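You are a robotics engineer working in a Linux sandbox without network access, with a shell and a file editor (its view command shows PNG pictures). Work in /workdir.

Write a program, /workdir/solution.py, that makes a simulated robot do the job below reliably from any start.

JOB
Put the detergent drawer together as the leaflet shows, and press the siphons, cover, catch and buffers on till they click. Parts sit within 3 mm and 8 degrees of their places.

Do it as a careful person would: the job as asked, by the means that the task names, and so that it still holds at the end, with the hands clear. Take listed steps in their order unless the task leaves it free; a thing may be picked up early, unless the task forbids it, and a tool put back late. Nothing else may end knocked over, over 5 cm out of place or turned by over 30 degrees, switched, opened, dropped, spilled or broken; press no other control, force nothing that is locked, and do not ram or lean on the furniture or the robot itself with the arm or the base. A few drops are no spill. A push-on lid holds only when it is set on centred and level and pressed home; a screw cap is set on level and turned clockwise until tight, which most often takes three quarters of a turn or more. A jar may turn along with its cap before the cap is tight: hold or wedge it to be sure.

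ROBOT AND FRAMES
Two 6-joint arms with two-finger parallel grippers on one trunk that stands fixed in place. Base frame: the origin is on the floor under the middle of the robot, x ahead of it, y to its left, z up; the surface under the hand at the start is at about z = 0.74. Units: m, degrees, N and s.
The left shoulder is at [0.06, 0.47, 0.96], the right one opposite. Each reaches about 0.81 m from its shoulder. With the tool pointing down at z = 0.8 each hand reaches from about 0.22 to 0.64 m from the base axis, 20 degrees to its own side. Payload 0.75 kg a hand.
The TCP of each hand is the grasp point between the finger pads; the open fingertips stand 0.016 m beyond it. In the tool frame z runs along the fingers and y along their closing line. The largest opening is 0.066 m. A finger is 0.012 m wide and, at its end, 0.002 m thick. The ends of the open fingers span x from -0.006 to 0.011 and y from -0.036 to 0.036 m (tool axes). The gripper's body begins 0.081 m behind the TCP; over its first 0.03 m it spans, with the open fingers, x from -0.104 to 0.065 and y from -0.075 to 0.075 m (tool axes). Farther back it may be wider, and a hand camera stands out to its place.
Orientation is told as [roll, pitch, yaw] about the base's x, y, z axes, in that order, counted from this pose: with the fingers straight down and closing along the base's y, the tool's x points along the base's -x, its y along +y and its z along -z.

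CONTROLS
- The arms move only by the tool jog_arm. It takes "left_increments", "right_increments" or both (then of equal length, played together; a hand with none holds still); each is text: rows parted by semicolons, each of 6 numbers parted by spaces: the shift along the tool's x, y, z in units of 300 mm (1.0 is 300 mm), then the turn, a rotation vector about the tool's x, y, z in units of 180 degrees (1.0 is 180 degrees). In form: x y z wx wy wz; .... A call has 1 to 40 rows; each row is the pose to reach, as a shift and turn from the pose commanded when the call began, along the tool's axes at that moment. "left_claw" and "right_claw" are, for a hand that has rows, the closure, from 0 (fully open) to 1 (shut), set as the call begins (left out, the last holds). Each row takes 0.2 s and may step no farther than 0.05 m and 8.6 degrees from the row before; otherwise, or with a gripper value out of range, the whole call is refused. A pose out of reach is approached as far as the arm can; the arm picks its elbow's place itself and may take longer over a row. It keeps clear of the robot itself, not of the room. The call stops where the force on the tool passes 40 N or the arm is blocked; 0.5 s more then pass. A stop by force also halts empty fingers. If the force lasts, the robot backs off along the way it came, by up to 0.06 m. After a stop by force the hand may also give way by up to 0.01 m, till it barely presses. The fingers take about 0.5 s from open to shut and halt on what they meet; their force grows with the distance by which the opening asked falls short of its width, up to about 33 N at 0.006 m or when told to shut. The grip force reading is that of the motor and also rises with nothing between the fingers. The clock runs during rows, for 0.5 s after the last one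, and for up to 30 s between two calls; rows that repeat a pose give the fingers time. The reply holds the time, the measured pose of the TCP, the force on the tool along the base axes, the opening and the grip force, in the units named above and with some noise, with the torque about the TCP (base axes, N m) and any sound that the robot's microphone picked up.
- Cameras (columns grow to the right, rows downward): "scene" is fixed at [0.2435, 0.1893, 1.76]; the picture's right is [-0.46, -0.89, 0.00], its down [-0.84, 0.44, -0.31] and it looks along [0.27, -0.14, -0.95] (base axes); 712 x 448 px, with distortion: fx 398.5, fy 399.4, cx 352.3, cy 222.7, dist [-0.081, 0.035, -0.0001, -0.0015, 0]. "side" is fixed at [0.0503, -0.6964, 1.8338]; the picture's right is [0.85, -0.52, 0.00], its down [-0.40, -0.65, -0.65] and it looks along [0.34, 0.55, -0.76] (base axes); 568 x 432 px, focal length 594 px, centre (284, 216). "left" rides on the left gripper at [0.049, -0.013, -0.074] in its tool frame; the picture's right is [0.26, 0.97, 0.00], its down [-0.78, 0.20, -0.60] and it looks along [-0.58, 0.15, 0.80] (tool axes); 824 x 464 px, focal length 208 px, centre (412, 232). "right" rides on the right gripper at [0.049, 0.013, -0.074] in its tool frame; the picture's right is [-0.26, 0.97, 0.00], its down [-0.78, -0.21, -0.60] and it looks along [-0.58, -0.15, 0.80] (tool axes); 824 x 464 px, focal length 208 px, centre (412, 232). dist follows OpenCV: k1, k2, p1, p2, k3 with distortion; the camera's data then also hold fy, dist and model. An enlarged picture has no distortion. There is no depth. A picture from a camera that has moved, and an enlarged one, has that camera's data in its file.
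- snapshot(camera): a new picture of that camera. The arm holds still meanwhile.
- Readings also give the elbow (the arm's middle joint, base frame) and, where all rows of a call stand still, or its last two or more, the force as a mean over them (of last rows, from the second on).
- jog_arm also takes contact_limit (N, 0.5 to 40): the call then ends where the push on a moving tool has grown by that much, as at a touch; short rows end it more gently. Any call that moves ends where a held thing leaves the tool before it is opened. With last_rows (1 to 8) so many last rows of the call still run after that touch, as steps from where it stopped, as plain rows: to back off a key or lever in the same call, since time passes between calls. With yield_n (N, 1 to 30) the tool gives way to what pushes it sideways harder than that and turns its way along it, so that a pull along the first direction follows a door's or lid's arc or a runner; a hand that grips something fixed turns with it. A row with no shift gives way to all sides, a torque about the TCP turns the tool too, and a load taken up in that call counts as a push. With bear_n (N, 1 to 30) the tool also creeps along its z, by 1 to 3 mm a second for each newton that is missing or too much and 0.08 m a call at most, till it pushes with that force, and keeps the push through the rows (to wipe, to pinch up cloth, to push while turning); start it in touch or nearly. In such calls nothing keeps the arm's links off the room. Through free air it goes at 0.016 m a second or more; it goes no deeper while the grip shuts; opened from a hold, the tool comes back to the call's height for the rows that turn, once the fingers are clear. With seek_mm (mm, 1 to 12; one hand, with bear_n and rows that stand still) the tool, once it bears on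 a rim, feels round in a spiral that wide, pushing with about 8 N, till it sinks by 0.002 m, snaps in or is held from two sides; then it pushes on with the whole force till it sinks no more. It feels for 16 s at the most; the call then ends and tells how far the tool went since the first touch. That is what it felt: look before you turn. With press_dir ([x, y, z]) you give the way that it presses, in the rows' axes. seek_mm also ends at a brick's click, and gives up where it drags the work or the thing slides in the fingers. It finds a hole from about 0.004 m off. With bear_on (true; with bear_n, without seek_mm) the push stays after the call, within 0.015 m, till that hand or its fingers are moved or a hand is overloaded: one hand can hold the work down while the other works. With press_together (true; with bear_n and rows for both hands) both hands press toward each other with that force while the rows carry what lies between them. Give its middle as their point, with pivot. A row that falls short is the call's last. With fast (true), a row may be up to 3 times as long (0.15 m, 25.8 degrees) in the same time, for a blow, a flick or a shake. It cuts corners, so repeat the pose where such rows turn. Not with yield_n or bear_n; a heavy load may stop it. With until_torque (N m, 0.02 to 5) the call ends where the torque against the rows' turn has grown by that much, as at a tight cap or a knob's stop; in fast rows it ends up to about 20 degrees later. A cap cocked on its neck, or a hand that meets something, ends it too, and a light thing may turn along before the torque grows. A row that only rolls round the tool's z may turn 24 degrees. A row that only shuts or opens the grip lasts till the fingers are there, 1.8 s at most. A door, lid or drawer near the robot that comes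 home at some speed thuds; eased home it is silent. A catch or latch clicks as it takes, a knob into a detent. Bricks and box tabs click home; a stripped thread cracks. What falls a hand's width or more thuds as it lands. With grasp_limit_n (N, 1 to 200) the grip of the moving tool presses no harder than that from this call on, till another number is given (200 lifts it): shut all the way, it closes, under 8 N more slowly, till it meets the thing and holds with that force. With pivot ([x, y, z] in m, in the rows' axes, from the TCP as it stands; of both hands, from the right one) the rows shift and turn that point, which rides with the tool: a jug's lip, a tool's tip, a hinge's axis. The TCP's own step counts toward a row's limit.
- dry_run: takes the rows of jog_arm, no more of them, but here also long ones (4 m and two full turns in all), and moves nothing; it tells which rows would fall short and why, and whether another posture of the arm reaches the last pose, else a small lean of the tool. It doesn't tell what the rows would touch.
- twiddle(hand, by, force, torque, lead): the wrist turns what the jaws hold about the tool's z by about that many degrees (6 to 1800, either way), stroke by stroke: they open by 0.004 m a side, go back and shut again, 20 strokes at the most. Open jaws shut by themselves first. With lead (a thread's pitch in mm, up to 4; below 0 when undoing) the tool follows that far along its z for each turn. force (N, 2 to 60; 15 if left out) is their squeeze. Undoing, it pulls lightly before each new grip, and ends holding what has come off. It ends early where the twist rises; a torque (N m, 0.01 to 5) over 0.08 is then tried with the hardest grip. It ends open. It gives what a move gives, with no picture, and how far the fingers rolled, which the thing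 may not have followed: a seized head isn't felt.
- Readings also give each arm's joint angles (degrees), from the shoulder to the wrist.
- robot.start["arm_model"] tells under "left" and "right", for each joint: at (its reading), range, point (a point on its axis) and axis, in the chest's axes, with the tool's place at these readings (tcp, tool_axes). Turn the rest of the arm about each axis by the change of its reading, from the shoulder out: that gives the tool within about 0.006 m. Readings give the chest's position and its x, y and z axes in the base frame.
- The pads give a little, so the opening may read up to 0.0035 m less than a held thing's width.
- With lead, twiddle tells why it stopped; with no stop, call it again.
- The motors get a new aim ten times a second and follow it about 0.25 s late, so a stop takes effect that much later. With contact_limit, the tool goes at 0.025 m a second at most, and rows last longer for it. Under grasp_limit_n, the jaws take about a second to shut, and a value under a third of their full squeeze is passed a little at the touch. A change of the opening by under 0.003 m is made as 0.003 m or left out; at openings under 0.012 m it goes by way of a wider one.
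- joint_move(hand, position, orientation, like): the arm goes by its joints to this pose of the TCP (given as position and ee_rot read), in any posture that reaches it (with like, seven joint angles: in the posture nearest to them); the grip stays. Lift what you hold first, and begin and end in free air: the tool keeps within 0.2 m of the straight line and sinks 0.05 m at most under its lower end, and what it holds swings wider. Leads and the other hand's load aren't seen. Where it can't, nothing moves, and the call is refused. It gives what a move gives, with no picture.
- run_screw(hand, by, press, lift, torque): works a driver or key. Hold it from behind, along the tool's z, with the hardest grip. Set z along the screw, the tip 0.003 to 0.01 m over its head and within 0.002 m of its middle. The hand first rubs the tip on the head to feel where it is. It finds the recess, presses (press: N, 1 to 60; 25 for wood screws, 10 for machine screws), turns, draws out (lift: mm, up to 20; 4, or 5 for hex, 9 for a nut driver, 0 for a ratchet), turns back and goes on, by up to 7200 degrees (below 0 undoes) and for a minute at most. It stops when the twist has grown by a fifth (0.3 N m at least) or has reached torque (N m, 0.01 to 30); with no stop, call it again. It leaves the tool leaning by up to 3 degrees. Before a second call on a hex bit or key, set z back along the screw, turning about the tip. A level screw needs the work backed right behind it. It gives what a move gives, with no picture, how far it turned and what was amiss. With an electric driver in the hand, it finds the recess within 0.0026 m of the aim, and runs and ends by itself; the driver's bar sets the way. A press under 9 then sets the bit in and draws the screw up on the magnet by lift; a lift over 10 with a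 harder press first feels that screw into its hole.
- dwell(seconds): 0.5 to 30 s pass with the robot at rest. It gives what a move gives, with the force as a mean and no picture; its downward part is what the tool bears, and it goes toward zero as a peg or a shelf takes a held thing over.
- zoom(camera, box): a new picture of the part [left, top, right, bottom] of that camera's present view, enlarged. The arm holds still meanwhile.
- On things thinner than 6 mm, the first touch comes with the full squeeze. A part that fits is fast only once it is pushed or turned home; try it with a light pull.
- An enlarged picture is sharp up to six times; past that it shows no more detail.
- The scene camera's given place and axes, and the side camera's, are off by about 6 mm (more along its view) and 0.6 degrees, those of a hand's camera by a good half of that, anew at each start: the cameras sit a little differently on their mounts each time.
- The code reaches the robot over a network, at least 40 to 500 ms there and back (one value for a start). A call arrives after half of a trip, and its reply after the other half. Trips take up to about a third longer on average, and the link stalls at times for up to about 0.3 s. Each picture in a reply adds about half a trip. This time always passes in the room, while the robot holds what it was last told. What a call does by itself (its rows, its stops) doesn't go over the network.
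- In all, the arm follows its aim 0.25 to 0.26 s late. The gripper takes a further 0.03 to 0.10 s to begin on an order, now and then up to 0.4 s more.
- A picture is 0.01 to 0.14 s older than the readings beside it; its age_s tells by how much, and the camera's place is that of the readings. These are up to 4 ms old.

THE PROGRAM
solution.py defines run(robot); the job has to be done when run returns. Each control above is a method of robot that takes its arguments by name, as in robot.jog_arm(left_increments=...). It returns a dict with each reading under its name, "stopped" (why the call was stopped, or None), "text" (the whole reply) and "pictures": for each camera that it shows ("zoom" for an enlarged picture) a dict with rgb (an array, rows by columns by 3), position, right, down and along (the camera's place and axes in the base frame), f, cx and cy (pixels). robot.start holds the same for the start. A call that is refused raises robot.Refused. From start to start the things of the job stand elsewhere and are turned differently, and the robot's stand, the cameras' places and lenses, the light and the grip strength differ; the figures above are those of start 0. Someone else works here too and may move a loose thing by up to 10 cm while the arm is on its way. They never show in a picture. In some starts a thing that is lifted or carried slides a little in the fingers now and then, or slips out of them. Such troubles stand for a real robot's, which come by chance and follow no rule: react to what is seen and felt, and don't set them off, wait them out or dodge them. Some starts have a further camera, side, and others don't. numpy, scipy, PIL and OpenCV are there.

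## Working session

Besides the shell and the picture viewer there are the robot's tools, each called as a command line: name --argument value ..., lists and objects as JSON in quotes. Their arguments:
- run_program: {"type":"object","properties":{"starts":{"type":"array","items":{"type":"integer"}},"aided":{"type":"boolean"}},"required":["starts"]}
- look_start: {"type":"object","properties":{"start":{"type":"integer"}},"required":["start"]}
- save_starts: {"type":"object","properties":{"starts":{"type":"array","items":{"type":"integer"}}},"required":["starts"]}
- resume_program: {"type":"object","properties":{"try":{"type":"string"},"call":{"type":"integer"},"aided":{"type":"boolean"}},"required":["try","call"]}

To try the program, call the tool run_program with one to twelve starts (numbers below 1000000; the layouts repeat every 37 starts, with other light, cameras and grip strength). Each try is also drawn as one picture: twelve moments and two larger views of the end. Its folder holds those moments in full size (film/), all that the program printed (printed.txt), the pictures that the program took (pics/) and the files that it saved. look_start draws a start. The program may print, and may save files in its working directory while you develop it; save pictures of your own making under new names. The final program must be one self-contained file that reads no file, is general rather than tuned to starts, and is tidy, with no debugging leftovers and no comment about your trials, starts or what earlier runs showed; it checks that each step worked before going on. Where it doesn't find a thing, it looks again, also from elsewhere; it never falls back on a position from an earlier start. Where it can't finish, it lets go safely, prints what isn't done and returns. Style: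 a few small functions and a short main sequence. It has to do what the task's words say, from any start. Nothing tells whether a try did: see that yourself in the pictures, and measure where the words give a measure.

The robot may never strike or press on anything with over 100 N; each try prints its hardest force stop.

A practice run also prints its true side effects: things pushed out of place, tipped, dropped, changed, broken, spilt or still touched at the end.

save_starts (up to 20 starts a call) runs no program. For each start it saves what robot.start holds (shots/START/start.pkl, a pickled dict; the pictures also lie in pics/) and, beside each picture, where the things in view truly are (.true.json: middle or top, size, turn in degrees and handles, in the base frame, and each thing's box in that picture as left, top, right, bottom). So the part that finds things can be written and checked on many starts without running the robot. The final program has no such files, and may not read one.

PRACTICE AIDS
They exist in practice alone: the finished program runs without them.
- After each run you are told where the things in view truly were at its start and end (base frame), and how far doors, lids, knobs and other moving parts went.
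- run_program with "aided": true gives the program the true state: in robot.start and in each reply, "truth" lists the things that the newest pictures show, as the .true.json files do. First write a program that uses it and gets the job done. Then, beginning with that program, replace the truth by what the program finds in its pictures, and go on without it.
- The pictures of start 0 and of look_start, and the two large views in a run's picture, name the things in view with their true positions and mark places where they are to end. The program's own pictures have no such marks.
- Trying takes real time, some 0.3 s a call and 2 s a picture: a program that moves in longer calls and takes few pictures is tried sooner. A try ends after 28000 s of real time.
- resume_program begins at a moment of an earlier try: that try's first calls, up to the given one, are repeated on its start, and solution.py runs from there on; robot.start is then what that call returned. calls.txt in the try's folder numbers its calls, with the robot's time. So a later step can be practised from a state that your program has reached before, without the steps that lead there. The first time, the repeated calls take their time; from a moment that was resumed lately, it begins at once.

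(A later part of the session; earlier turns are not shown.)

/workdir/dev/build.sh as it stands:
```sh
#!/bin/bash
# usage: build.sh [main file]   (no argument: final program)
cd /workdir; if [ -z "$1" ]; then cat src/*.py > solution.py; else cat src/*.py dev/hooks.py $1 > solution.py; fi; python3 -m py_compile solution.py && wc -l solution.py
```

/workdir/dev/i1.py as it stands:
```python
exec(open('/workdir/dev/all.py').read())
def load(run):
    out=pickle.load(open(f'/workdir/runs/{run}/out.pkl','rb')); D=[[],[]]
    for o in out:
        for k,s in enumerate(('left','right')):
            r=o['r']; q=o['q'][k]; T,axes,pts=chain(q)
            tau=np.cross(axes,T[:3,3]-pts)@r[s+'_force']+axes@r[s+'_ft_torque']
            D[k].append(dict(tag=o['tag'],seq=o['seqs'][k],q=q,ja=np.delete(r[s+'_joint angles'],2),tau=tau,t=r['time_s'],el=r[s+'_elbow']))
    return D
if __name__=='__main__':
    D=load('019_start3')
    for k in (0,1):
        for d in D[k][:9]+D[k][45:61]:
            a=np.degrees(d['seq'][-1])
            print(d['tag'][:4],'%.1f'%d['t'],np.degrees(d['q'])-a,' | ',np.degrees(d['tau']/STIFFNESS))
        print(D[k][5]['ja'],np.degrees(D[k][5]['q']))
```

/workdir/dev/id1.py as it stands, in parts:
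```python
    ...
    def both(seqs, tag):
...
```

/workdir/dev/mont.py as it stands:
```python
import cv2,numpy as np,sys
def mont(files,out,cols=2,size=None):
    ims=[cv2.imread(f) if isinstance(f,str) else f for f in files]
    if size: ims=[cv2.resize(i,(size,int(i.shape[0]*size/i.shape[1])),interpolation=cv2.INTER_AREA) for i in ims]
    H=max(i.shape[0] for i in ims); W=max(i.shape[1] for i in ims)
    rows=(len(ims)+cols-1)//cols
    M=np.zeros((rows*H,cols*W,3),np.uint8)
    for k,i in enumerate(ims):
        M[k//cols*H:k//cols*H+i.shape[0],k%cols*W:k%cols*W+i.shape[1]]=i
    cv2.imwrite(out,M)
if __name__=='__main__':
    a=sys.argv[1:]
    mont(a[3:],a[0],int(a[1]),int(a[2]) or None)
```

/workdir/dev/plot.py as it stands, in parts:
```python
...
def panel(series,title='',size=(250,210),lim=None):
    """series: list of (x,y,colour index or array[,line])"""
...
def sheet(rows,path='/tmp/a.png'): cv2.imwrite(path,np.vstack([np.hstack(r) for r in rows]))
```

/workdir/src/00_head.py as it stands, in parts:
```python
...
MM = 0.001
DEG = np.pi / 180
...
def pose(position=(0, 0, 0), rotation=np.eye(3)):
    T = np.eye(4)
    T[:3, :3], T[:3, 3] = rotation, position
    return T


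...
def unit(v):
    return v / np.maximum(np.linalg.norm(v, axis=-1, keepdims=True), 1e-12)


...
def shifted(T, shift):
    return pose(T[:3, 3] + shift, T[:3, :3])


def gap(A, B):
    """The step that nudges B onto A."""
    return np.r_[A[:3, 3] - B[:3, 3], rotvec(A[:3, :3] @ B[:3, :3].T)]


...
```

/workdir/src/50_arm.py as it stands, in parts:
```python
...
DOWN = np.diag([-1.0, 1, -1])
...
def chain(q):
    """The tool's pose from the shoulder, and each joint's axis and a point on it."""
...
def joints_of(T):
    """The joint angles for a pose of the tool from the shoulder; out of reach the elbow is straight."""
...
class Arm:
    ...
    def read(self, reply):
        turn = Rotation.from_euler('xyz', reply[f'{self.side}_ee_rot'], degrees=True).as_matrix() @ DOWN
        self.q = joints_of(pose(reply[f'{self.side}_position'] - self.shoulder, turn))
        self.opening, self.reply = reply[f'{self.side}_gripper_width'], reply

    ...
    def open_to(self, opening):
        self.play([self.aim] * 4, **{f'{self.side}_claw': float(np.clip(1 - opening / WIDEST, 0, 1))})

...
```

View /tmp/a.png

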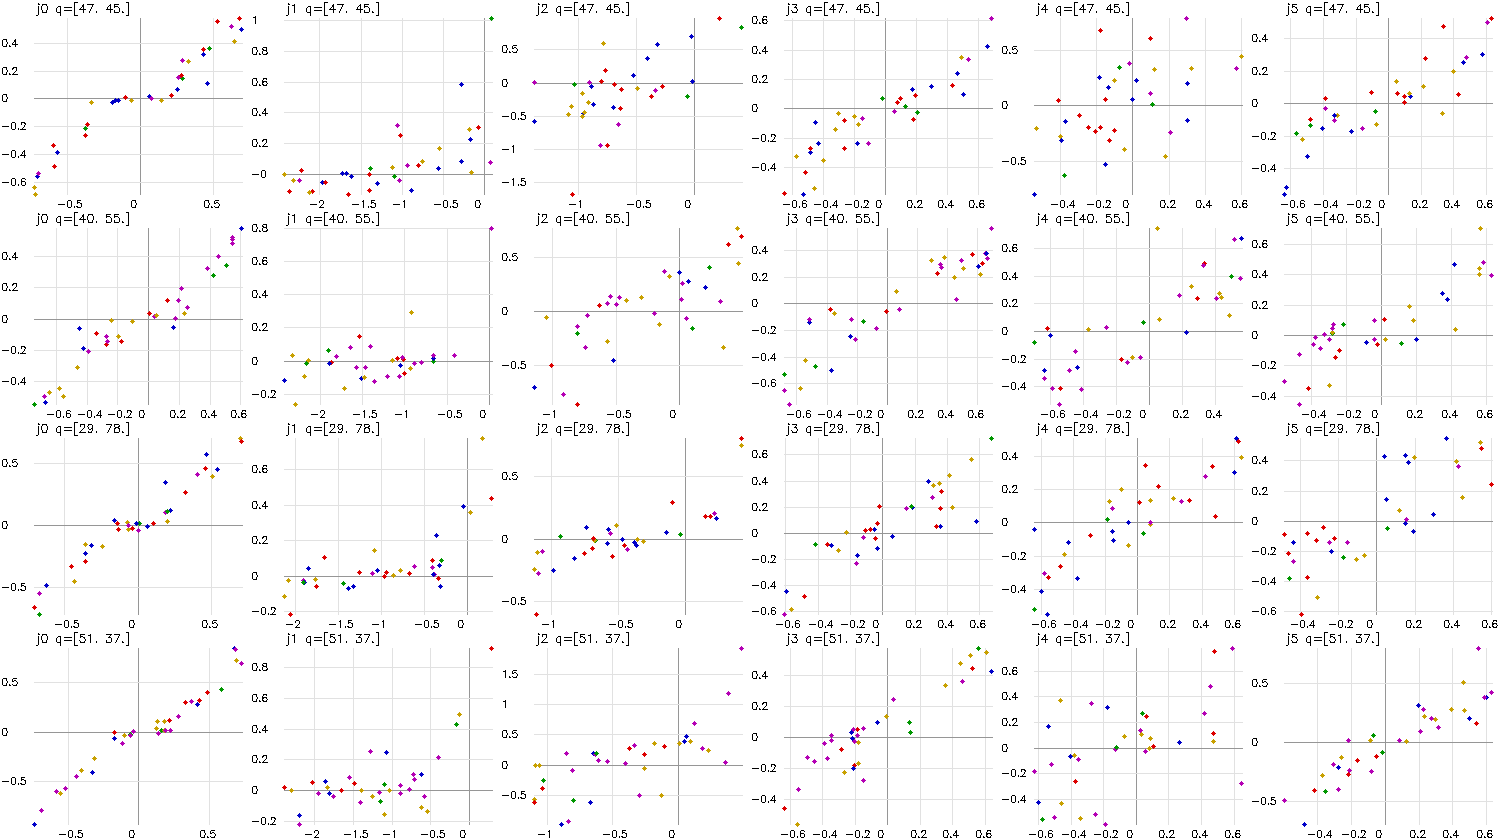

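```bash
cd /workdir; cat > dev/i3.py <<'EOF'
exec(open('/workdir/dev/i1.py').read().split("if __name__")[0])
for run in ('019_start3','019_start4'):
  D=load(run)
  for k in (0,1):
    for p in (0,1):
        S=D[k][61*p:61*p+61]
        r=np.degrees([d['q']-d['seq'][-1] for d in S if d['tag']=='dither'])
        G=np.array([gap(chain(d['q']-np.radians(r.mean(0)))[0],chain(d['seq'][-1])[0]) for d in S if d['tag']=='dither'])
        print(np.degrees(S[9]['q']).round()[1:3],'mean',r.mean(0),'sd',r.std(0),'cart',G.std(0)*[1e3,1e3,1e3,57,57,57],'go',np.degrees(S[0]['q']-S[0]['seq'][-1]))
EOF
python3 dev/i3.py | sed 's/  */ /g'; head -c 1500 runs/019_start3/calls.txt
```

```text
[47. 45.] mean [ 0. 1.54 0.39 0.01 0.09 -0.07] sd [0.07 0.23 0.3 0.1 0.24 0.14] cart [0.45 0.47 2.21 0.07 0.25 0.11] go [ 0.08 -0.32 2.25 -0.09 -0.45 0.27]
[40. 55.] mean [ 0.02 1.32 0.4 -0.05 0.1 0.02] sd [0.03 0.24 0.24 0.08 0.28 0.1 ] cart [0.49 0.29 3.25 0.06 0.26 0.12] go [-0.1 2.43 -0.28 -0.15 0.37 -0.04]
[29. 78.] mean [-0.04 1.22 0.49 0.14 0.03 -0.01] sd [0.04 0.17 0.14 0.08 0.19 0.13] cart [0.47 0.47 2.05 0.04 0.24 0.14] go [-0.09 0.33 1.16 0.38 0.05 -0.2 ]
[51. 37.] mean [-0.05 1.42 0.92 0.14 -0.1 -0.03] sd [0.04 0.16 0.32 0.15 0.24 0.17] cart [0.6 0.44 2.33 0.11 0.28 0.11] go [ 0.02 0.46 0.89 0.33 -0.15 -0.33]
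[47. 45.] mean [ 0. 1.42 0.22 0.02 0.23 -0.11] sd [0.04 0.21 0.33 0.08 0.27 0.1 ] cart [0.38 0.32 2.45 0.08 0.21 0.12] go [-0.18 0.01 1.44 -0.03 0.18 0.13]
[40. 55.] mean [-0.01 1.34 0.49 -0.04 0.16 0.04] sd [0.05 0.24 0.31 0.13 0.21 0.19] cart [0.53 0.29 3.21 0.12 0.28 0.16] go [-0.07 2.42 -0.13 0.06 0.53 -0.32]
[28. 78.] mean [0.02 1. 0.64 0.02 0.12 0.12] sd [0.08 0.17 0.19 0.12 0.21 0.14] cart [0.67 0.56 2.16 0.08 0.25 0.14] go [-0.01 0.17 1.26 0.14 -0.12 0.02]
[50. 39.] mean [ 0.01 1.29 0.24 0.06 0.25 -0.01] sd [0.03 0.25 0.92 0.07 0.57 0.18] cart [0.89 0.35 4.11 0.07 0.35 0.15] go [ 0.16 -0.05 2.02 0.1 -0.65 0.28]
1 2.4 s joint_move
2 4.7 s joint_move
3 9.3 s jog_arm
4 10.2 s jog_arm
5 11.1 s jog_arm
6 11.9 s jog_arm
7 12.8 s jog_arm
8 13.7 s jog_arm
9 14.5 s jog_arm
10 15.4 s jog_arm
11 16.2 s jog_arm
12 17.5 s jog_arm
13 18.8 s jog_arm
14 19.8 s jog_arm
15 21.3 s jog_arm
16 22.2 s jog_arm
17 23.7 s jog_arm
18 25.3 s jog_arm
19 26.2 s jog_arm
20 27.4 s jog_arm
21 28.9 s jog_arm
22 30.2 s jog_arm
23 31.2 s jog_arm
24 32.1 s jog_arm
25 33.8 s jog_arm
26 35.2 s jog_arm
27 36.5 s jog_arm
28 37.4 s jog_arm
29 38.6 s jog_arm
30 40.1 s jog_arm
31 41.5 s jog_arm
32 42.4 s jog_arm
33 43.9 s jog_arm
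34 45.3 s jog_arm
35 46.2 s jog_arm
36 47.9 s jog_arm
37 48.9 s jog_arm
38 50.2 s jog_arm
39 51.0 s jog_arm
40 52.7 s jog_arm
41 53.8 s jog_arm
42 54.8 s jog_arm
43 56.1 s jog_arm
44 57.0 s jog_arm
45 58.6 s jog_arm
46 59.9 s jog_arm
47 61.1 s jog_arm
48 65.2 s jog_arm
49 66.5 s jog_arm
50 70.5 s jog_arm
51 71.8 s jog_arm
52 75.9 s jog_arm
53 77.1 s jog_arm
54 81.2 s jog_arm
55 82.5 s jog_arm
56 86.5 s jog_arm
57 87.8 s jog_arm
58 91.8 s jog_arm
59 93.1 s jog_arm
60 97.2 s jog_arm
61 98.4 s jog_arm
62 102.5 s jog_arm
63 103.8 s jog_arm
64 108.4 s jog_arm
65 109.3 s jog_arm
66 110.2 s jog_arm
67 111.0 s jog_arm
68 111.9 s jog_arm
69 112.8 s jog_arm
70 113.6 s jog_arm
71 114.5 s jog_arm
72 115.3 s jog_arm
73 116.6 s jog_arm
74 118.1 s jog_arm
75 119.3 s jog_arm
76 121.0 s jog_arm
77 122.0 s jog_arm
78 123.5 s jog_arm
79 124.5 s jog_arm
80 125.8 s jog_arm
81 127.5 s jog_arm
82 128.3 s jog_arm
83 129.8 
```

```bash
cd /workdir; python3 - <<'EOF'
s=open('dev/id1.py').read()
head=s.split("    band =")[0]
open('dev/id2.py','w').write(head+'''    P = np.radians([[5, 47, 42, 3, 80, -30], [-5, 30, 72, -12, 60, 20]])
    both([list(np.linspace(a.aim, p, 21)[1:]) for a, p in zip(arms, P)], 'go')
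    for k in range(6):
        for s in (-1, 0):
            both([list(np.linspace(a.aim, p + s * np.radians([2, 4, -4, 2, 2, 2]), 3)[1:]) + [p + s * np.radians([2, 4, -4, 2, 2, 2])] * 3 for a, p in zip(arms, P)], 'ab%d' % s)
    for j in (5, 4, 2, 1):
        for step, n in ((0.15, 14), (-0.15, 14)) if j > 3 else ((0.3, 14), (-0.3, 16)):
            for k in range(n): both([[a.aim + step * DEG * np.eye(6)[j]] * 2 for a in arms], 'st%d' % j)
    pickle.dump(out, open('out.pkl', 'wb'))
''')
EOF
dev/build.sh dev/id2.py
```

```text
1307 solution.py
```

run_program --starts '[3]'

```text
start 3: the program ran to its end; ended at 154 s after 131 calls; force stops 0; side effects: none; picture: runs/020_start3/film.png
truly, at the start (base frame, m): long divider middle [0.541, 0.298, 0.768], turned -8.0 degrees; long divider middle [0.535, 0.251, 0.768], turned -8.0 degrees; liquid gate middle [0.641, -0.191, 0.776], turned -94.0 degrees; prewash baffle middle [0.689, -0.195, 0.776], turned -94.0 degrees; powder sieve middle [0.641, -0.336, 0.771], turned -112.0 degrees; drawer front middle [0.612, 0.414, 0.77], turned -81.0 degrees; blue siphon middle [0.556, -0.182, 0.76], turned -110.0 degrees; pink siphon middle [0.593, -0.233, 0.76], turned -76.0 degrees; softener cover middle [0.557, -0.312, 0.749], turned -84.0 degrees; rubber buffer middle [0.462, -0.192, 0.748], turned -105.0 degrees; rubber buffer middle [0.458, -0.273, 0.748], turned -128.0 degrees; release catch middle [0.484, -0.319, 0.749], turned -68.0 degrees; detergent drawer middle [0.55, 0.018, 0.773], turned -90.0 degrees; divider holder middle [0.538, 0.277, 0.748], turned -98.0 degrees
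truly, at the end (base frame, m): long divider middle [0.541, 0.298, 0.768], turned -8.0 degrees; long divider middle [0.535, 0.251, 0.768], turned -8.0 degrees; liquid gate middle [0.641, -0.191, 0.776], turned -94.0 degrees; prewash baffle middle [0.689, -0.195, 0.776], turned -94.0 degrees; powder sieve middle [0.641, -0.336, 0.771], turned -112.0 degrees; drawer front middle [0.612, 0.414, 0.77], turned -81.0 degrees; blue siphon middle [0.556, -0.182, 0.76], turned -110.0 degrees; pink siphon middle [0.593, -0.233, 0.76], turned -76.0 degrees; softener cover middle [0.557, -0.312, 0.749], turned -84.0 degrees; rubber buffer middle [0.462, -0.192, 0.748], turned -105.0 degrees; rubber buffer middle [0.458, -0.273, 0.748], turned -128.0 degrees; release catch middle [0.484, -0.319, 0.749], turned -68.0 degrees; divider holder middle [0.538, 0.277, 0.748], turned -98.0 degrees; gate holder middle [0.665, -0.193, 0.748], turned -94.0 degrees; leaflet middle [0.817, 0.13, 0.873], turned -93.0 degrees
```

```bash
cd /workdir; cat > dev/i4.py <<'EOF'
exec(open('/workdir/dev/i1.py').read().split("if __name__")[0])
from plot import *
D=load(sys.argv[1]); R=[]
for k in (0,1):
    for tag in ('ab-1','ab0'):
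        for d in D[k]:
            if d['tag']==tag: print(k,tag,np.degrees(d['q']-d['seq'][-1]))
    row=[]
    for j in (5,4,2,1):
        S=[d for d in D[k] if d['tag']=='st%d'%j]; n=np.arange(len(S))
        row.append(panel([(n,np.degrees([d['q'][i]-S[0]['seq'][-1][i] for d in S]),i,1) for i in (1,2,4,5)]+[(n,np.degrees([d['seq'][-1][j]-S[0]['seq'][-1][j] for d in S]),6,1)],'j%d'%j,(375,350)))
    R.append(row)
sheet(R)
EOF
python3 dev/i4.py 020_start3 | sed 's/  */ /g'
```

```text
0 ab-1 [-0.1 2.17 0.23 0.21 0.39 0.12]
0 ab-1 [ 0.08 2.34 -0.05 0.09 0.44 0.32]
0 ab-1 [ 0.17 1.96 0.65 -0.05 0.16 0.33]
0 ab-1 [ 0.08 2.84 -0.81 0.17 0.76 0.31]
0 ab-1 [-0.24 2.33 0.32 0.02 0.12 -0.09]
0 ab-1 [ 0.08 2.54 -0.46 -0.02 0.69 0.14]
0 ab0 [ 0. 0.48 0.68 -0.27 0.2 -0.22]
0 ab0 [ 0.1 0.26 1.15 -0.08 -0.27 0.04]
0 ab0 [ 0.16 0.32 1.2 -0.42 -0.35 -0.06]
0 ab0 [ 0.08 0.21 1.31 -0.16 -0.55 -0.17]
0 ab0 [ 0.16 0.43 1.05 -0.19 -0.3 -0.09]
0 ab0 [ 0.04 0.72 0.11 -0.17 0.35 -0.18]
1 ab-1 [0.01 2.08 0.07 0.35 0.12 0.13]
1 ab-1 [ 0.09 2.35 -0.34 0.18 0.4 0.16]
1 ab-1 [ 0. 2.15 -0.21 0.33 0.42 -0.01]
1 ab-1 [ 0.02 1.76 0.31 0.27 0.4 -0.05]
1 ab-1 [-0.02 1.95 -0.07 0.27 0.6 -0.03]
1 ab-1 [0.17 1.93 0.31 0.02 0.15 0.56]
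1 ab0 [-0.06 0.67 0.49 -0.31 0.04 -0.03]
1 ab0 [-0.1 0.79 0.04 0.14 0.44 -0.37]
1 ab0 [ 0.2 0.2 1.35 -0.46 -0.52 0.2 ]
1 ab0 [-0.06 0.25 0.85 0.17 -0.03 -0.09]
1 ab0 [ 0.02 0.31 0.88 -0.05 -0.06 0.02]
1 ab0 [-0.06 0.39 0.9 0.22 -0.15 -0.19]
```

View /tmp/a.png

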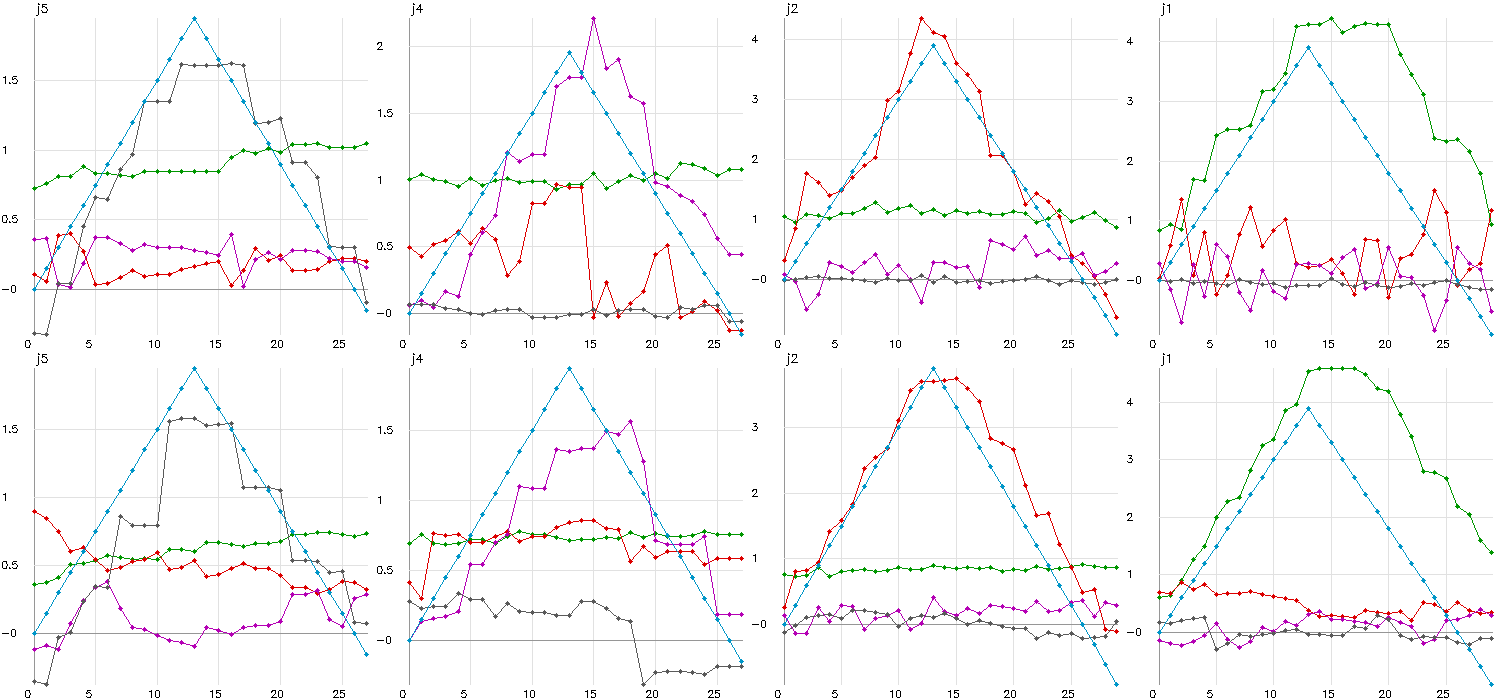

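```bash
cd /workdir; cat > dev/i5.py <<'EOF'
exec(open('/workdir/dev/all.py').read())
out=pickle.load(open('/workdir/runs/020_start3/out.pkl','rb'))
for s in ('left','right'):
  for tag in ('ab0','st5','st4','st2','st1'):
    F=np.array([o['r'][s+'_force']+o['r'][s+'_ft_torque'] for o in out if o['tag']==tag]); print(s,tag,np.diff(F,axis=0).std(0)/2**.5)
for o in [o for o in out if o['tag']=='st5'][:16]: print(o['r']['left_force'],o['r']['left_ft_torque'],o['r']['left_joint angles'],o['r']['time_s'])
out=pickle.load(open('/workdir/runs/019_start3/out.pkl','rb'))
F=np.array([o['r']['left_force']+o['r']['left_ft_torque'] for o in out[1:9]]); print(np.diff(F,axis=0).std(0)/2**.5); print(F[:3])
EOF
python3 dev/i5.py | sed 's/  */ /g'
```

```text
left ab0 [4.33 0.26 0.66 0.05 0.13 0.03]
left st5 [6.77 0.78 1.73 0.05 0.18 0.03]
left st4 [9.58 0.93 2.45 0.05 0.22 0.02]
left st2 [9.11 0.87 1.86 0.08 0.27 0.02]
left st1 [11.18 1.3 2.31 0.09 0.3 0.03]
right ab0 [0.62 0.6 0.22 0.02 0.05 0.02]
right st5 [3.42 0.64 1.32 0.06 0.16 0.04]
right st4 [5.15 0.64 1.53 0.03 0.22 0.05]
right st2 [5.11 0.72 1.53 0.05 0.32 0.07]
right st1 [5.14 0.68 1.93 0.07 0.29 0.06]
[-19.5, -1.5, -2.0] [-0.05, -0.33, -0.02] [-5.1, 47.8, 0.0, 41.9, -2.7, 80.5, 30.1] 30.5
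[1.0, 0.3, 2.0] [-0.12, 0.3, 0.05] [-5.1, 47.8, 0.0, 41.9, -2.8, 80.5, 30.1] 31.5
[-0.2, 0.4, 1.5] [0.08, -0.02, 0.03] [-5.1, 47.9, 0.0, 42.2, -3.0, 80.2, 29.7] 32.7
[-0.4, 0.0, 0.8] [0.09, -0.07, 0.01] [-5.1, 47.9, 0.0, 42.3, -3.0, 80.2, 29.7] 33.8
[-12.4, -0.6, -3.4] [0.07, -0.33, 0.0] [-5.1, 47.9, 0.0, 42.3, -3.0, 80.2, 29.4] 34.8
[-15.4, -1.0, -1.5] [0.01, -0.27, 0.02] [-5.1, 47.9, 0.0, 41.9, -3.0, 80.4, 29.1] 35.9
[-14.6, -1.5, -1.6] [0.04, -0.25, 0.05] [-5.1, 47.9, 0.0, 41.9, -3.0, 80.4, 29.1] 36.9
[4.5, 0.9, 1.7] [0.04, 0.1, 0.04] [-5.1, 47.9, 0.0, 41.9, -3.0, 80.5, 28.9] 38.0
[-4.6, 0.3, 0.3] [0.08, 0.03, 0.03] [-5.1, 47.9, 0.0, 41.9, -3.0, 80.5, 28.8] 39.1
[-7.3, -0.9, 0.1] [0.06, -0.06, 0.0] [-5.1, 47.9, 0.0, 41.9, -3.0, 80.5, 28.5] 40.1
[-6.6, -0.6, -0.2] [0.07, -0.11, 0.04] [-5.1, 47.9, 0.0, 41.9, -3.0, 80.5, 28.5] 41.2
[-6.4, -0.1, 0.2] [0.05, -0.11, 0.02] [-5.1, 47.9, 0.0, 41.9, -3.0, 80.5, 28.5] 42.2
[-5.4, -0.2, 0.1] [0.06, -0.08, -0.01] [-5.1, 48.0, 0.0, 41.9, -3.0, 80.5, 28.1] 43.3
[-5.9, 0.3, 0.4] [0.06, -0.07, 0.06] [-5.1, 48.0, 0.0, 41.9, -3.0, 80.5, 28.1] 44.4
[-6.4, -0.4, 0.7] [0.04, -0.07, -0.01] [-5.1, 48.0, 0.0, 41.9, -3.0, 80.5, 28.1] 45.4
[-14.6, -1.3, -2.0] [0.01, -0.21, 0.03] [-5.1, 48.0, 0.0, 41.9, -3.0, 80.5, 28.1] 46.5
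[0.66 0.68 0.85 0.03 0.01 0.02]
[[-16.3 -1.4 -1.3 -0.09 0.26 0.04]
 [-15.5 -2.2 -1. -0.11 0.24 -0.02]
 [-15.9 -1.2 0.2 -0.17 0.25 -0.02]]
```

```bash
cd /workdir; cat > dev/i5.py <<'EOF'
exec(open('/workdir/dev/all.py').read())
out=pickle.load(open('/workdir/runs/020_start3/out.pkl','rb'))
for tag in ('st5','st4'):
  S=[o for o in out if o['tag']==tag]
  for k,s in enumerate(('left','right')):
    print(tag,s,'Fx',' '.join('%.0f'%o['r'][s+'_force'][0] for o in S))
    print('   Ty',' '.join('%.0f'%(100*o['r'][s+'_ft_torque'][1]) for o in S))
    print('   Tz',' '.join('%.0f'%(100*o['r'][s+'_ft_torque'][2]) for o in S))
    j=int(tag[2]); print('   dq',' '.join('%.0f'%(100*np.degrees(o['q'][k][j]-o['seqs'][k][-1][j])) for o in S))
EOF
python3 dev/i5.py
```

```text
st5 left Fx -20 1 -0 -0 -12 -15 -15 4 -5 -7 -7 -6 -5 -6 -6 -15 7 8 -16 -14 -14 1 0 1 3 -1 -1 9
   Ty -33 30 -2 -7 -33 -27 -25 10 3 -6 -11 -11 -8 -7 -7 -21 22 35 -34 -31 -28 26 27 14 18 25 24 33
   Tz -2 5 3 1 0 2 5 4 3 0 4 2 -1 6 -1 3 2 3 -1 -2 -1 -2 2 -1 1 -4 1 -3
   dq -32 -47 -26 -41 -15 -9 -25 -19 -23 -0 -15 -30 -19 -34 -19 -4 12 26 -1 15 33 16 31 35 1 15 30 5
st5 right Fx -13 -13 -12 -14 -11 -14 -12 -4 2 2 2 -2 -0 -0 0 -1 -1 -10 -9 -8 -8 -8 -8 -8 5 5 -11 -11
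   Ty -33 -29 -26 -32 -27 -28 -29 31 33 31 25 -6 -4 0 -3 -3 -1 -29 -25 -30 -25 -29 -24 -29 29 29 -34 -29
   Tz 4 8 3 2 13 10 13 -4 -6 -6 -7 1 3 3 -1 2 2 5 5 6 4 4 6 6 -6 -6 1 7
   dq -35 -52 -33 -45 -36 -41 -56 -19 -41 -56 -71 -9 -22 -37 -27 -12 4 -28 -13 2 15 -21 -6 8 15 31 8 22
st4 left Fx -15 7 6 6 5 0 0 -7 8 9 12 9 -13 14 2 -18 -4 -20 8 8 8 -9 9 9 2 -18 -8 -15
   Ty -35 12 9 -17 -11 -35 -32 -31 14 10 14 2 -30 22 1 -33 11 -28 36 35 35 -7 37 31 32 -17 5 -12
   Tz -2 -3 0 -3 -1 -1 -1 -4 2 1 2 3 1 -1 2 2 -2 -5 0 1 1 -3 2 1 1 -4 1 -1
   dq 7 -5 -25 -28 -47 -31 -29 -32 1 -21 -31 -46 -10 -18 -3 56 33 55 42 52 8 20 28 39 44 41 44 59
st4 right Fx -7 5 -6 -7 7 -4 -6 -5 9 0 0 1 -0 4 2 1 -6 -5 -11 0 3 -0 0 -12 -11 1 3 -6
   Ty -22 31 -30 -33 12 -35 -34 -33 10 -35 -31 -29 -35 -20 -19 -17 -30 4 -19 33 33 15 14 -29 -28 30 27 -1
   Tz 5 -7 3 5 -5 3 2 1 -6 5 5 5 4 -3 1 0 4 2 8 -8 -5 -2 0 6 7 -5 -5 -2
   dq -0 -2 -15 -28 -39 -21 -36 -35 -45 -25 -41 -56 -44 -60 -43 -28 -0 13 36 23 -18 -6 9 24 45 3 18 33
```

```bash
cd /workdir
python3 - <<'EOF'
s=open('dev/id1.py').read()
head=s.split("    band =")[0]
open('dev/id3.py','w').write(head+'''    P = np.radians([[5, 47, 42, 3, 80, -30], [-5, 30, 72, -12, 60, 20]])
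    both([list(np.linspace(a.aim, p, 21)[1:]) for a, p in zip(arms, P)], 'go')
    def jm(qs, tag):
        for a, q in zip(arms, qs):
            T = chain(q)[0]; s = -1 if a.side == 'left' else 1; d = np.degrees(q)
            r = robot.joint_move(hand=a.side, position=list(a.shoulder + T[:3, 3]), orientation=list(Rotation.from_matrix(T[:3, :3] @ DOWN).as_euler('xyz', degrees=True)), like=[s * d[0], d[1], 0, d[2], s * d[3], d[4], s * d[5]])
            a.aim = q
        for a in arms: a.read(r)
        out.append(dict(tag=tag, seqs=[np.array([q]) for q in qs], q=[a.q for a in arms], r={k: v for k, v in r.items() if k not in ('pictures', 'text')}))
        if len(out) == 3: print(r['text'][:300], r['text'][-300:])
    for k in range(6):
        for s in (-1, 0): jm([p + s * np.radians([2, 4, -4, 2, 2, 2]) for p in P], 'ab%d' % s)
    for j in (5, 4, 2, 1):
        for step, n in ((0.15, 7), (-0.15, 7)) if j > 3 else ((0.3, 8), (-0.3, 11)):
            for k in range(n): jm([a.aim + step * DEG * np.eye(6)[j] for a in arms], 'st%d' % j)
    pickle.dump(out, open('out.pkl', 'wb'))
''')
EOF
dev/build.sh dev/id3.py
```

```text
1314 solution.py
```

run_program --starts '[3]'

```text
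start 3: the program ran to its end; ended at 147 s after 159 calls; force stops 0; side effects: none; picture: runs/021_start3/film.png
truly, at the start (base frame, m): long divider middle [0.541, 0.298, 0.768], turned -8.0 degrees; long divider middle [0.535, 0.251, 0.768], turned -8.0 degrees; liquid gate middle [0.641, -0.191, 0.776], turned -94.0 degrees; prewash baffle middle [0.689, -0.195, 0.776], turned -94.0 degrees; powder sieve middle [0.641, -0.336, 0.771], turned -112.0 degrees; drawer front middle [0.612, 0.414, 0.77], turned -81.0 degrees; blue siphon middle [0.556, -0.182, 0.76], turned -110.0 degrees; pink siphon middle [0.593, -0.233, 0.76], turned -76.0 degrees; softener cover middle [0.557, -0.312, 0.749], turned -84.0 degrees; rubber buffer middle [0.462, -0.192, 0.748], turned -105.0 degrees; rubber buffer middle [0.458, -0.273, 0.748], turned -128.0 degrees; release catch middle [0.484, -0.319, 0.749], turned -68.0 degrees; detergent drawer middle [0.55, 0.018, 0.773], turned -90.0 degrees; divider holder middle [0.538, 0.277, 0.748], turned -98.0 degrees
truly, at the end (base frame, m): long divider middle [0.541, 0.298, 0.768], turned -8.0 degrees; long divider middle [0.535, 0.251, 0.768], turned -8.0 degrees; liquid gate middle [0.641, -0.191, 0.776], turned -94.0 degrees; prewash baffle middle [0.689, -0.195, 0.776], turned -94.0 degrees; powder sieve middle [0.641, -0.336, 0.771], turned -112.0 degrees; drawer front middle [0.612, 0.414, 0.77], turned -81.0 degrees; blue siphon middle [0.556, -0.182, 0.76], turned -110.0 degrees; pink siphon middle [0.593, -0.233, 0.76], turned -76.0 degrees; softener cover middle [0.557, -0.312, 0.749], turned -84.0 degrees; rubber buffer middle [0.462, -0.192, 0.748], turned -105.0 degrees; rubber buffer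 middle [0.458, -0.273, 0.748], turned -128.0 degrees; release catch middle [0.484, -0.319, 0.749], turned -68.0 degrees; divider holder middle [0.538, 0.277, 0.748], turned -98.0 degrees; gate holder middle [0.665, -0.193, 0.748], turned -94.0 degrees; leaflet middle [0.817, 0.13, 0.873], turned -93.0 degrees
time_s: 13.1
left_position: [0.6526, 0.5326, 0.921]
left_ee_rot: [-2.6, -10.0, 35.4]
left_force: [-19.9, -1.5, -3.0]
left_ft_torque: [-0.06, -0.35, 0.01]
left_gripper_width: 0.066
left_grip_force: 0.1
left_joint angles: [-5.1, 47.5, 0.0, 42.8, -2.8, 79.8, 30.3]
left_elbow: [0.3199, 0.4931, 1.1188]
r  -2.0]
right_ft_torque: [-0.09, -0.28, 0.07]
right_gripper_width: 0.066
right_grip_force: 0.1
right_joint angles: [-4.9, 30.4, 0.0, 72.7, -12.2, 60.3, 19.9]
right_elbow: [0.2632, -0.4871, 1.1891]
chest position: [0.0001, 0.0001, 0.9601]
chest axes: [[1.0, 0.0, 0.0], [0.0, 1.0, 0.0], [0.0, 0.0, 1.0]]
```

```bash
cd /workdir; cat runs/021_start3/printed.txt | head -20; python3 dev/i4.py 021_start3 | sed 's/  */ /g'; sed -n '4,10p;40,46p' runs/021_start3/calls.txt
```

```text
time_s: 13.1
left_position: [0.6526, 0.5326, 0.921]
left_ee_rot: [-2.6, -10.0, 35.4]
left_force: [-19.9, -1.5, -3.0]
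left_ft_torque: [-0.06, -0.35, 0.01]
left_gripper_width: 0.066
left_grip_force: 0.1
left_joint angles: [-5.1, 47.5, 0.0, 42.8, -2.8, 79.8, 30.3]
left_elbow: [0.3199, 0.4931, 1.1188]
r  -2.0]
right_ft_torque: [-0.09, -0.28, 0.07]
right_gripper_width: 0.066
right_grip_force: 0.1
right_joint angles: [-4.9, 30.4, 0.0, 72.7, -12.2, 60.3, 19.9]
right_elbow: [0.2632, -0.4871, 1.1891]
chest position: [0.0001, 0.0001, 0.9601]
chest axes: [[1.0, 0.0, 0.0], [0.0, 1.0, 0.0], [0.0, 0.0, 1.0]]
0 ab-1 [-0.04 2.19 0.26 0.06 0.15 0.31]
0 ab-1 [-0.08 2.15 0.3 0.17 0.19 0.16]
0 ab-1 [-0.06 2.44 -0.3 0.11 0.59 0.18]
0 ab-1 [-0.09 2.12 0.33 0.17 0.2 0.15]
0 ab-1 [-0.18 2.27 0.13 0.19 0.26 0.05]
0 ab-1 [-0.07 2.34 -0.13 0.11 0.53 0.17]
0 ab0 [ 0.09 0.44 0.89 -0.18 -0.27 -0.34]
0 ab0 [ 0.04 0.56 0.58 -0.17 0.15 -0.49]
0 ab0 [ 0.08 0.65 0.46 -0.13 0.09 -0.45]
0 ab0 [ 0.01 0.23 1.22 -0.1 -0.57 -0.24]
0 ab0 [ 0.14 0.56 0.6 -0.29 -0.04 0.02]
0 ab0 [ 0.16 0.38 1.07 -0.21 -0.4 -0.18]
1 ab-1 [-0.03 1.98 0.04 0.23 0.29 0.22]
1 ab-1 [-0.06 2.06 -0.1 0.36 0.31 0.11]
1 ab-1 [-0.05 2.13 -0.31 0.44 0.71 -0.18]
1 ab-1 [ 0.05 2.19 -0.31 0.19 0.66 0.26]
1 ab-1 [-0.13 1.97 0.04 0.41 0.34 0.02]
1 ab-1 [-0.02 2.03 -0.06 0.23 0.34 0.23]
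1 ab0 [ 0.1 0.4 0.76 -0.26 0.23 -0.02]
1 ab0 [ 0.14 0.48 0.76 -0.21 0.12 -0.18]
1 ab0 [ 0.12 0.32 1.02 -0.37 -0.24 0.03]
1 ab0 [-0.01 0.21 1.19 -0.08 -0.5 -0.12]
1 ab0 [ 0.12 0.26 1.13 -0.41 -0.38 0.07]
1 ab0 [ 0.18 0.28 1.11 -0.39 -0.28 0.1 ]
4 10.3 s joint_move
5 11.2 s joint_move
6 12.2 s joint_move
7 13.1 s joint_move
8 14.1 s joint_move
9 15.0 s joint_move
10 15.9 s joint_move
40 43.3 s joint_move
41 44.2 s joint_move
42 45.1 s joint_move
43 45.9 s joint_move
44 46.8 s joint_move
45 47.6 s joint_move
46 48.5 s joint_move
```

```bash
cd /workdir; python3 - <<'EOF'
s=open('dev/id1.py').read()
head=s.split("    band =")[0]
open('dev/id4.py','w').write(head+'''    P = np.radians([[5, 50, 42, 3, 80, -30], [-5, 40, 58, -12, 66, 20]])
    both([list(np.linspace(a.aim, p, 21)[1:]) for a, p in zip(arms, P)], 'go')
    mid = np.radians([0, 1.33, 0.42, 0, 0.14, 0]); half = np.radians([0.08, 0.92, 0.42, 0.14, 0.25, 0.13]); soft = np.radians([0.05, 0.15, 0.3, 0.1, 0.2, 0.1])
    def at(p, out, up):
        T = chain(p)[0]; return joints_of(shifted(T, out * MM * unit(T[:3, 3] * [1, 1, 0]) + up * MM * Z))
    def lead(path, q0): return [q - mid + half * np.clip((path[-1] - q0) / soft, -1, 1) for q in path]
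    for k in range(12):
        for tag in 'ABCD':
            tops = [at(p, 4 * (tag in 'CD'), 12) for p in P]
            both([lead([t] * 3, a.q) for a, t in zip(arms, tops)], 'up')
            if tag == 'A': paths = [[at(p, 0, h) for h in (9, 6, 3, 0, 0)] for p in P]
            elif tag == 'D': paths = [[at(p, 0, 6), at(p, 0, 6), p, p] for p in P]
            else: paths = [[p] * 2 for p in P]
            both([lead(path, a.q) for a, path in zip(arms, paths)], tag); out[-1]['goal'] = P
    pickle.dump(out, open('out.pkl', 'wb'))
''')
EOF
dev/build.sh dev/id4.py; cat > dev/i6.py <<'EOF'
exec(open('/workdir/dev/all.py').read())
for run in sys.argv[1:]:
  out=pickle.load(open(f'/workdir/runs/{run}/out.pkl','rb'))
  for k in (0,1):
    for tag in sorted({o['tag'] for o in out if 'goal' in o}):
        S=[o for o in out if o['tag']==tag]
        G=np.array([gap(chain(o['q'][k])[0],chain(o['goal'][k])[0]) for o in S])*[1e3,1e3,1e3,57,57,57]
        d=np.degrees([o['q'][k]-o['goal'][k] for o in S])
        print(k,tag,'mean',G.mean(0)[:3],'sd',G.std(0),'dq',d.mean(0),d.std(0)[[1,2,4]])
EOF
```

```text
1313 solution.py
```

run_program --starts '[3,4]'

```text
start 3: the program ran to its end; ended at 134 s after 99 calls; force stops 0; side effects: none; picture: runs/022_start3/film.png
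truly, at the start (base frame, m): long divider middle [0.541, 0.298, 0.768], turned -8.0 degrees; long divider middle [0.535, 0.251, 0.768], turned -8.0 degrees; liquid gate middle [0.641, -0.191, 0.776], turned -94.0 degrees; prewash baffle middle [0.689, -0.195, 0.776], turned -94.0 degrees; powder sieve middle [0.641, -0.336, 0.771], turned -112.0 degrees; drawer front middle [0.612, 0.414, 0.77], turned -81.0 degrees; blue siphon middle [0.556, -0.182, 0.76], turned -110.0 degrees; pink siphon middle [0.593, -0.233, 0.76], turned -76.0 degrees; softener cover middle [0.557, -0.312, 0.749], turned -84.0 degrees; rubber buffer middle [0.462, -0.192, 0.748], turned -105.0 degrees; rubber buffer middle [0.458, -0.273, 0.748], turned -128.0 degrees; release catch middle [0.484, -0.319, 0.749], turned -68.0 degrees; detergent drawer middle [0.55, 0.018, 0.773], turned -90.0 degrees; divider holder middle [0.538, 0.277, 0.748], turned -98.0 degrees
truly, at the end (base frame, m): long divider middle [0.541, 0.298, 0.768], turned -8.0 degrees; long divider middle [0.535, 0.251, 0.768], turned -8.0 degrees; liquid gate middle [0.641, -0.191, 0.776], turned -94.0 degrees; prewash baffle middle [0.689, -0.195, 0.776], turned -94.0 degrees; powder sieve middle [0.641, -0.336, 0.771], turned -112.0 degrees; drawer front middle [0.612, 0.414, 0.77], turned -81.0 degrees; blue siphon middle [0.556, -0.182, 0.76], turned -110.0 degrees; pink siphon middle [0.593, -0.233, 0.76], turned -76.0 degrees; softener cover middle [0.557, -0.312, 0.749], turned -84.0 degrees; rubber buffer middle [0.462, -0.192, 0.748], turned -105.0 degrees; rubber buffer middle [0.458, -0.273, 0.748], turned -128.0 degrees; release catch middle [0.484, -0.319, 0.749], turned -68.0 degrees; divider holder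 middle [0.538, 0.277, 0.748], turned -98.0 degrees; gate holder middle [0.665, -0.193, 0.748], turned -94.0 degrees; leaflet middle [0.817, 0.13, 0.873], turned -93.0 degrees

start 4: the program ran to its end; ended at 131 s after 99 calls; force stops 0; side effects: none; picture: runs/022_start4/film.png
truly, at the start (base frame, m): long divider middle [0.507, 0.186, 0.768], turned 12.0 degrees; long divider middle [0.517, 0.139, 0.768], turned 12.0 degrees; liquid gate middle [0.683, -0.29, 0.776], turned -57.0 degrees; prewash baffle middle [0.723, -0.264, 0.776], turned -57.0 degrees; powder sieve middle [0.685, -0.394, 0.771], turned -56.0 degrees; drawer front middle [0.466, 0.298, 0.77], turned -68.0 degrees; blue siphon middle [0.558, -0.293, 0.76], turned -81.0 degrees; pink siphon middle [0.445, -0.36, 0.76], turned -113.0 degrees; softener cover middle [0.605, -0.353, 0.749], turned -89.0 degrees; rubber buffer middle [0.386, -0.262, 0.748], turned -120.0 degrees; rubber buffer middle [0.532, -0.339, 0.748], turned -112.0 degrees; release catch middle [0.43, -0.407, 0.749], turned -101.0 degrees; divider holder middle [0.512, 0.165, 0.748], turned -78.0 degrees; detergent drawer middle [0.55, -0.082, 0.773], turned -90.0 degrees; gate holder middle [0.703, -0.277, 0.748], turned -57.0 degrees
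truly, at the end (base frame, m): long divider middle [0.507, 0.186, 0.768], turned 12.0 degrees; long divider middle [0.517, 0.139, 0.768], turned 12.0 degrees; liquid gate middle [0.683, -0.29, 0.776], turned -57.0 degrees; prewash baffle middle [0.723, -0.264, 0.776], turned -57.0 degrees; powder sieve middle [0.685, -0.394, 0.771], turned -56.0 degrees; drawer front middle [0.466, 0.298, 0.77], turned -68.0 degrees; blue siphon middle [0.558, -0.293, 0.76], turned -81.0 degrees; pink siphon middle [0.445, -0.36, 0.76], turned -113.0 degrees; softener cover middle [0.605, -0.353, 0.749], turned -89.0 degrees; rubber buffer middle [0.386, -0.262, 0.748], turned -120.0 degrees; rubber buffer middle [0.532, -0.339, 0.748], turned -112.0 degrees; release catch middle [0.43, -0.407, 0.749], turned -101.0 degrees; gate holder middle [0.703, -0.277, 0.748], turned -57.0 degrees; divider holder middle [0.512, 0.165, 0.748], turned -78.0 degrees
```

```bash
cd /workdir; python3 dev/i6.py 022_start3 022_start4 | sed 's/  */ /g'
```

```text
0 A mean [-0.26 0.09 -2.92] sd [0.49 0.28 1.9 0.07 0.25 0.1 ] dq [ 0. 0.07 0.42 0.04 -0.4 0.04] [0.22 0.29 0.27]
0 B mean [ 0.16 0.08 -1.09] sd [0.54 0.49 1.22 0.09 0.09 0.09] dq [ 0. 0.09 0.04 0.02 -0.12 0.03] [0.12 0.41 0.3 ]
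0 C mean [ 0.19 -0.04 -1.99] sd [0.39 0.44 0.69 0.05 0.11 0.12] dq [ 0. 0.24 -0.09 -0.02 -0.04 0.06] [0.25 0.44 0.3 ]
0 D mean [ 0.09 -0.01 -1.32] sd [0.5 0.4 0.94 0.06 0.16 0.06] dq [-0. 0.17 -0.09 -0. 0.01 0.14] [0.24 0.53 0.39]
1 A mean [ 0.14 -0.07 -0.5 ] sd [0.65 0.63 0.75 0.11 0.14 0.09] dq [-0.03 -0.01 0.12 0.06 -0.2 -0.01] [0.18 0.41 0.32]
1 B mean [0.31 0.12 0.08] sd [0.76 0.38 1.11 0.11 0.07 0.18] dq [-0.02 -0.1 0.18 0.1 -0.3 -0.01] [0.19 0.34 0.22]
1 C mean [ 0.45 0.02 -0.4 ] sd [0.48 0.49 0.54 0.1 0.1 0.11] dq [-0.04 0.11 -0.12 0.14 -0.02 -0.15] [0.14 0.25 0.2 ]
1 D mean [0.56 0.23 1.68] sd [0.43 0.59 0.9 0.13 0.14 0.12] dq [-0.03 -0.09 -0.14 0.18 0.02 -0.11] [0.17 0.23 0.18]
0 A mean [0.64 0.02 1.85] sd [0.64 0.55 1.93 0.05 0.13 0.09] dq [-0.01 -0.16 -0.01 0.02 -0.12 0.02] [0.17 0.49 0.32]
0 B mean [-0.02 0.11 0.46] sd [0.96 0.48 2.23 0.08 0.18 0.08] dq [ 0. -0.17 0.25 0.03 -0.21 0. ] [0.18 0.67 0.46]
0 C mean [ 0.03 0.12 -1.6 ] sd [0.57 0.41 0.74 0.07 0.1 0.09] dq [-0. 0.1 0.11 0.05 -0.16 -0.06] [0.28 0.54 0.36]
0 D mean [ 0.31 0.06 -0.38] sd [0.6 0.42 1.42 0.05 0.16 0.11] dq [-0.01 0. 0.08 0.03 -0.17 -0.06] [0.23 0.36 0.19]
1 A mean [ 0.4 -0.28 0.16] sd [0.7 0.55 1.03 0.08 0.08 0.19] dq [-0.01 0.03 -0.07 -0.05 -0.06 -0.06] [0.17 0.34 0.21]
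1 B mean [ 0.31 -0.32 0.68] sd [1.84 0.67 1.97 0.11 0.18 0.16] dq [-0.03 -0.11 0.11 -0.01 -0.22 -0.03] [0.4 0.87 0.46]
1 C mean [ 0.22 -0.33 -1.53] sd [1.24 0.79 1.88 0.09 0.17 0.15] dq [-0.02 0.23 -0.14 -0.03 0.04 -0.07] [0.21 0.57 0.31]
1 D mean [ 0.68 -0.23 1.03] sd [0.72 0.46 1.79 0.09 0.21 0.16] dq [-0.03 -0.03 -0.11 0.04 -0.08 -0.15] [0.15 0.26 0.15]
```

```bash
cd /workdir; python3 - <<'EOF'
s=open('dev/id1.py').read()
head=s.split("    band =")[0]
open('dev/id5.py','w').write(head+'''    for a in arms: a.open_to(0)
    def at(a, z): return joints_of(pose(np.array([0.42, 0.5 * np.sign(a.shoulder[1]), z]) - a.shoulder, DOWN))
    both([list(np.linspace(a.aim, at(a, 0.81), 21)[1:]) for a in arms], 'go')
    for z in np.arange(0.80, 0.70, -0.006):
        both([[at(a, z if a.reply[a.side + '_force'][2] < 17 else chain(a.aim)[0][2, 3] + a.shoulder[2])] * 2 for a in arms], 'down')
    P = [a.aim for a in arms]
    for j, d in ((0, 3), (1, 1), (2, 1), (3, 4), (4, 2), (5, 6)):
        for s in (0.5, 1, 0.5, 0, -0.5, -1, -0.5, 0): both([[p + s * d * DEG * np.eye(6)[j]] * 3 for p in P], 'j%d' % j)
    both([list(np.linspace(a.aim, at(a, 0.85), 8)[1:]) for a in arms], 'go')
    pickle.dump(out, open('out.pkl', 'wb'))
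''')
EOF
dev/build.sh dev/id5.py; cat > dev/i7.py <<'EOF'
exec(open('/workdir/dev/i1.py').read().split("if __name__")[0])
from plot import *
D=load(sys.argv[1]); R=[]
for k in (0,1):
    row=[]
    for j in range(6):
        S=[d for d in D[k] if d['tag']=='j%d'%j]
        x=np.degrees([d['seq'][-1][j]-d['q'][j] for d in S]); y=np.array([d['tau'][j] for d in S])
        row.append(panel([(x,y,j,1)],'j%d k=%.1f dq %.2f'%(j,np.polyfit(np.radians(x),y,1)[0],np.degrees(np.ptp([d['q'][j] for d in S])))))
    R.append(row)
sheet(R)
EOF
```

```text
1308 solution.py
```

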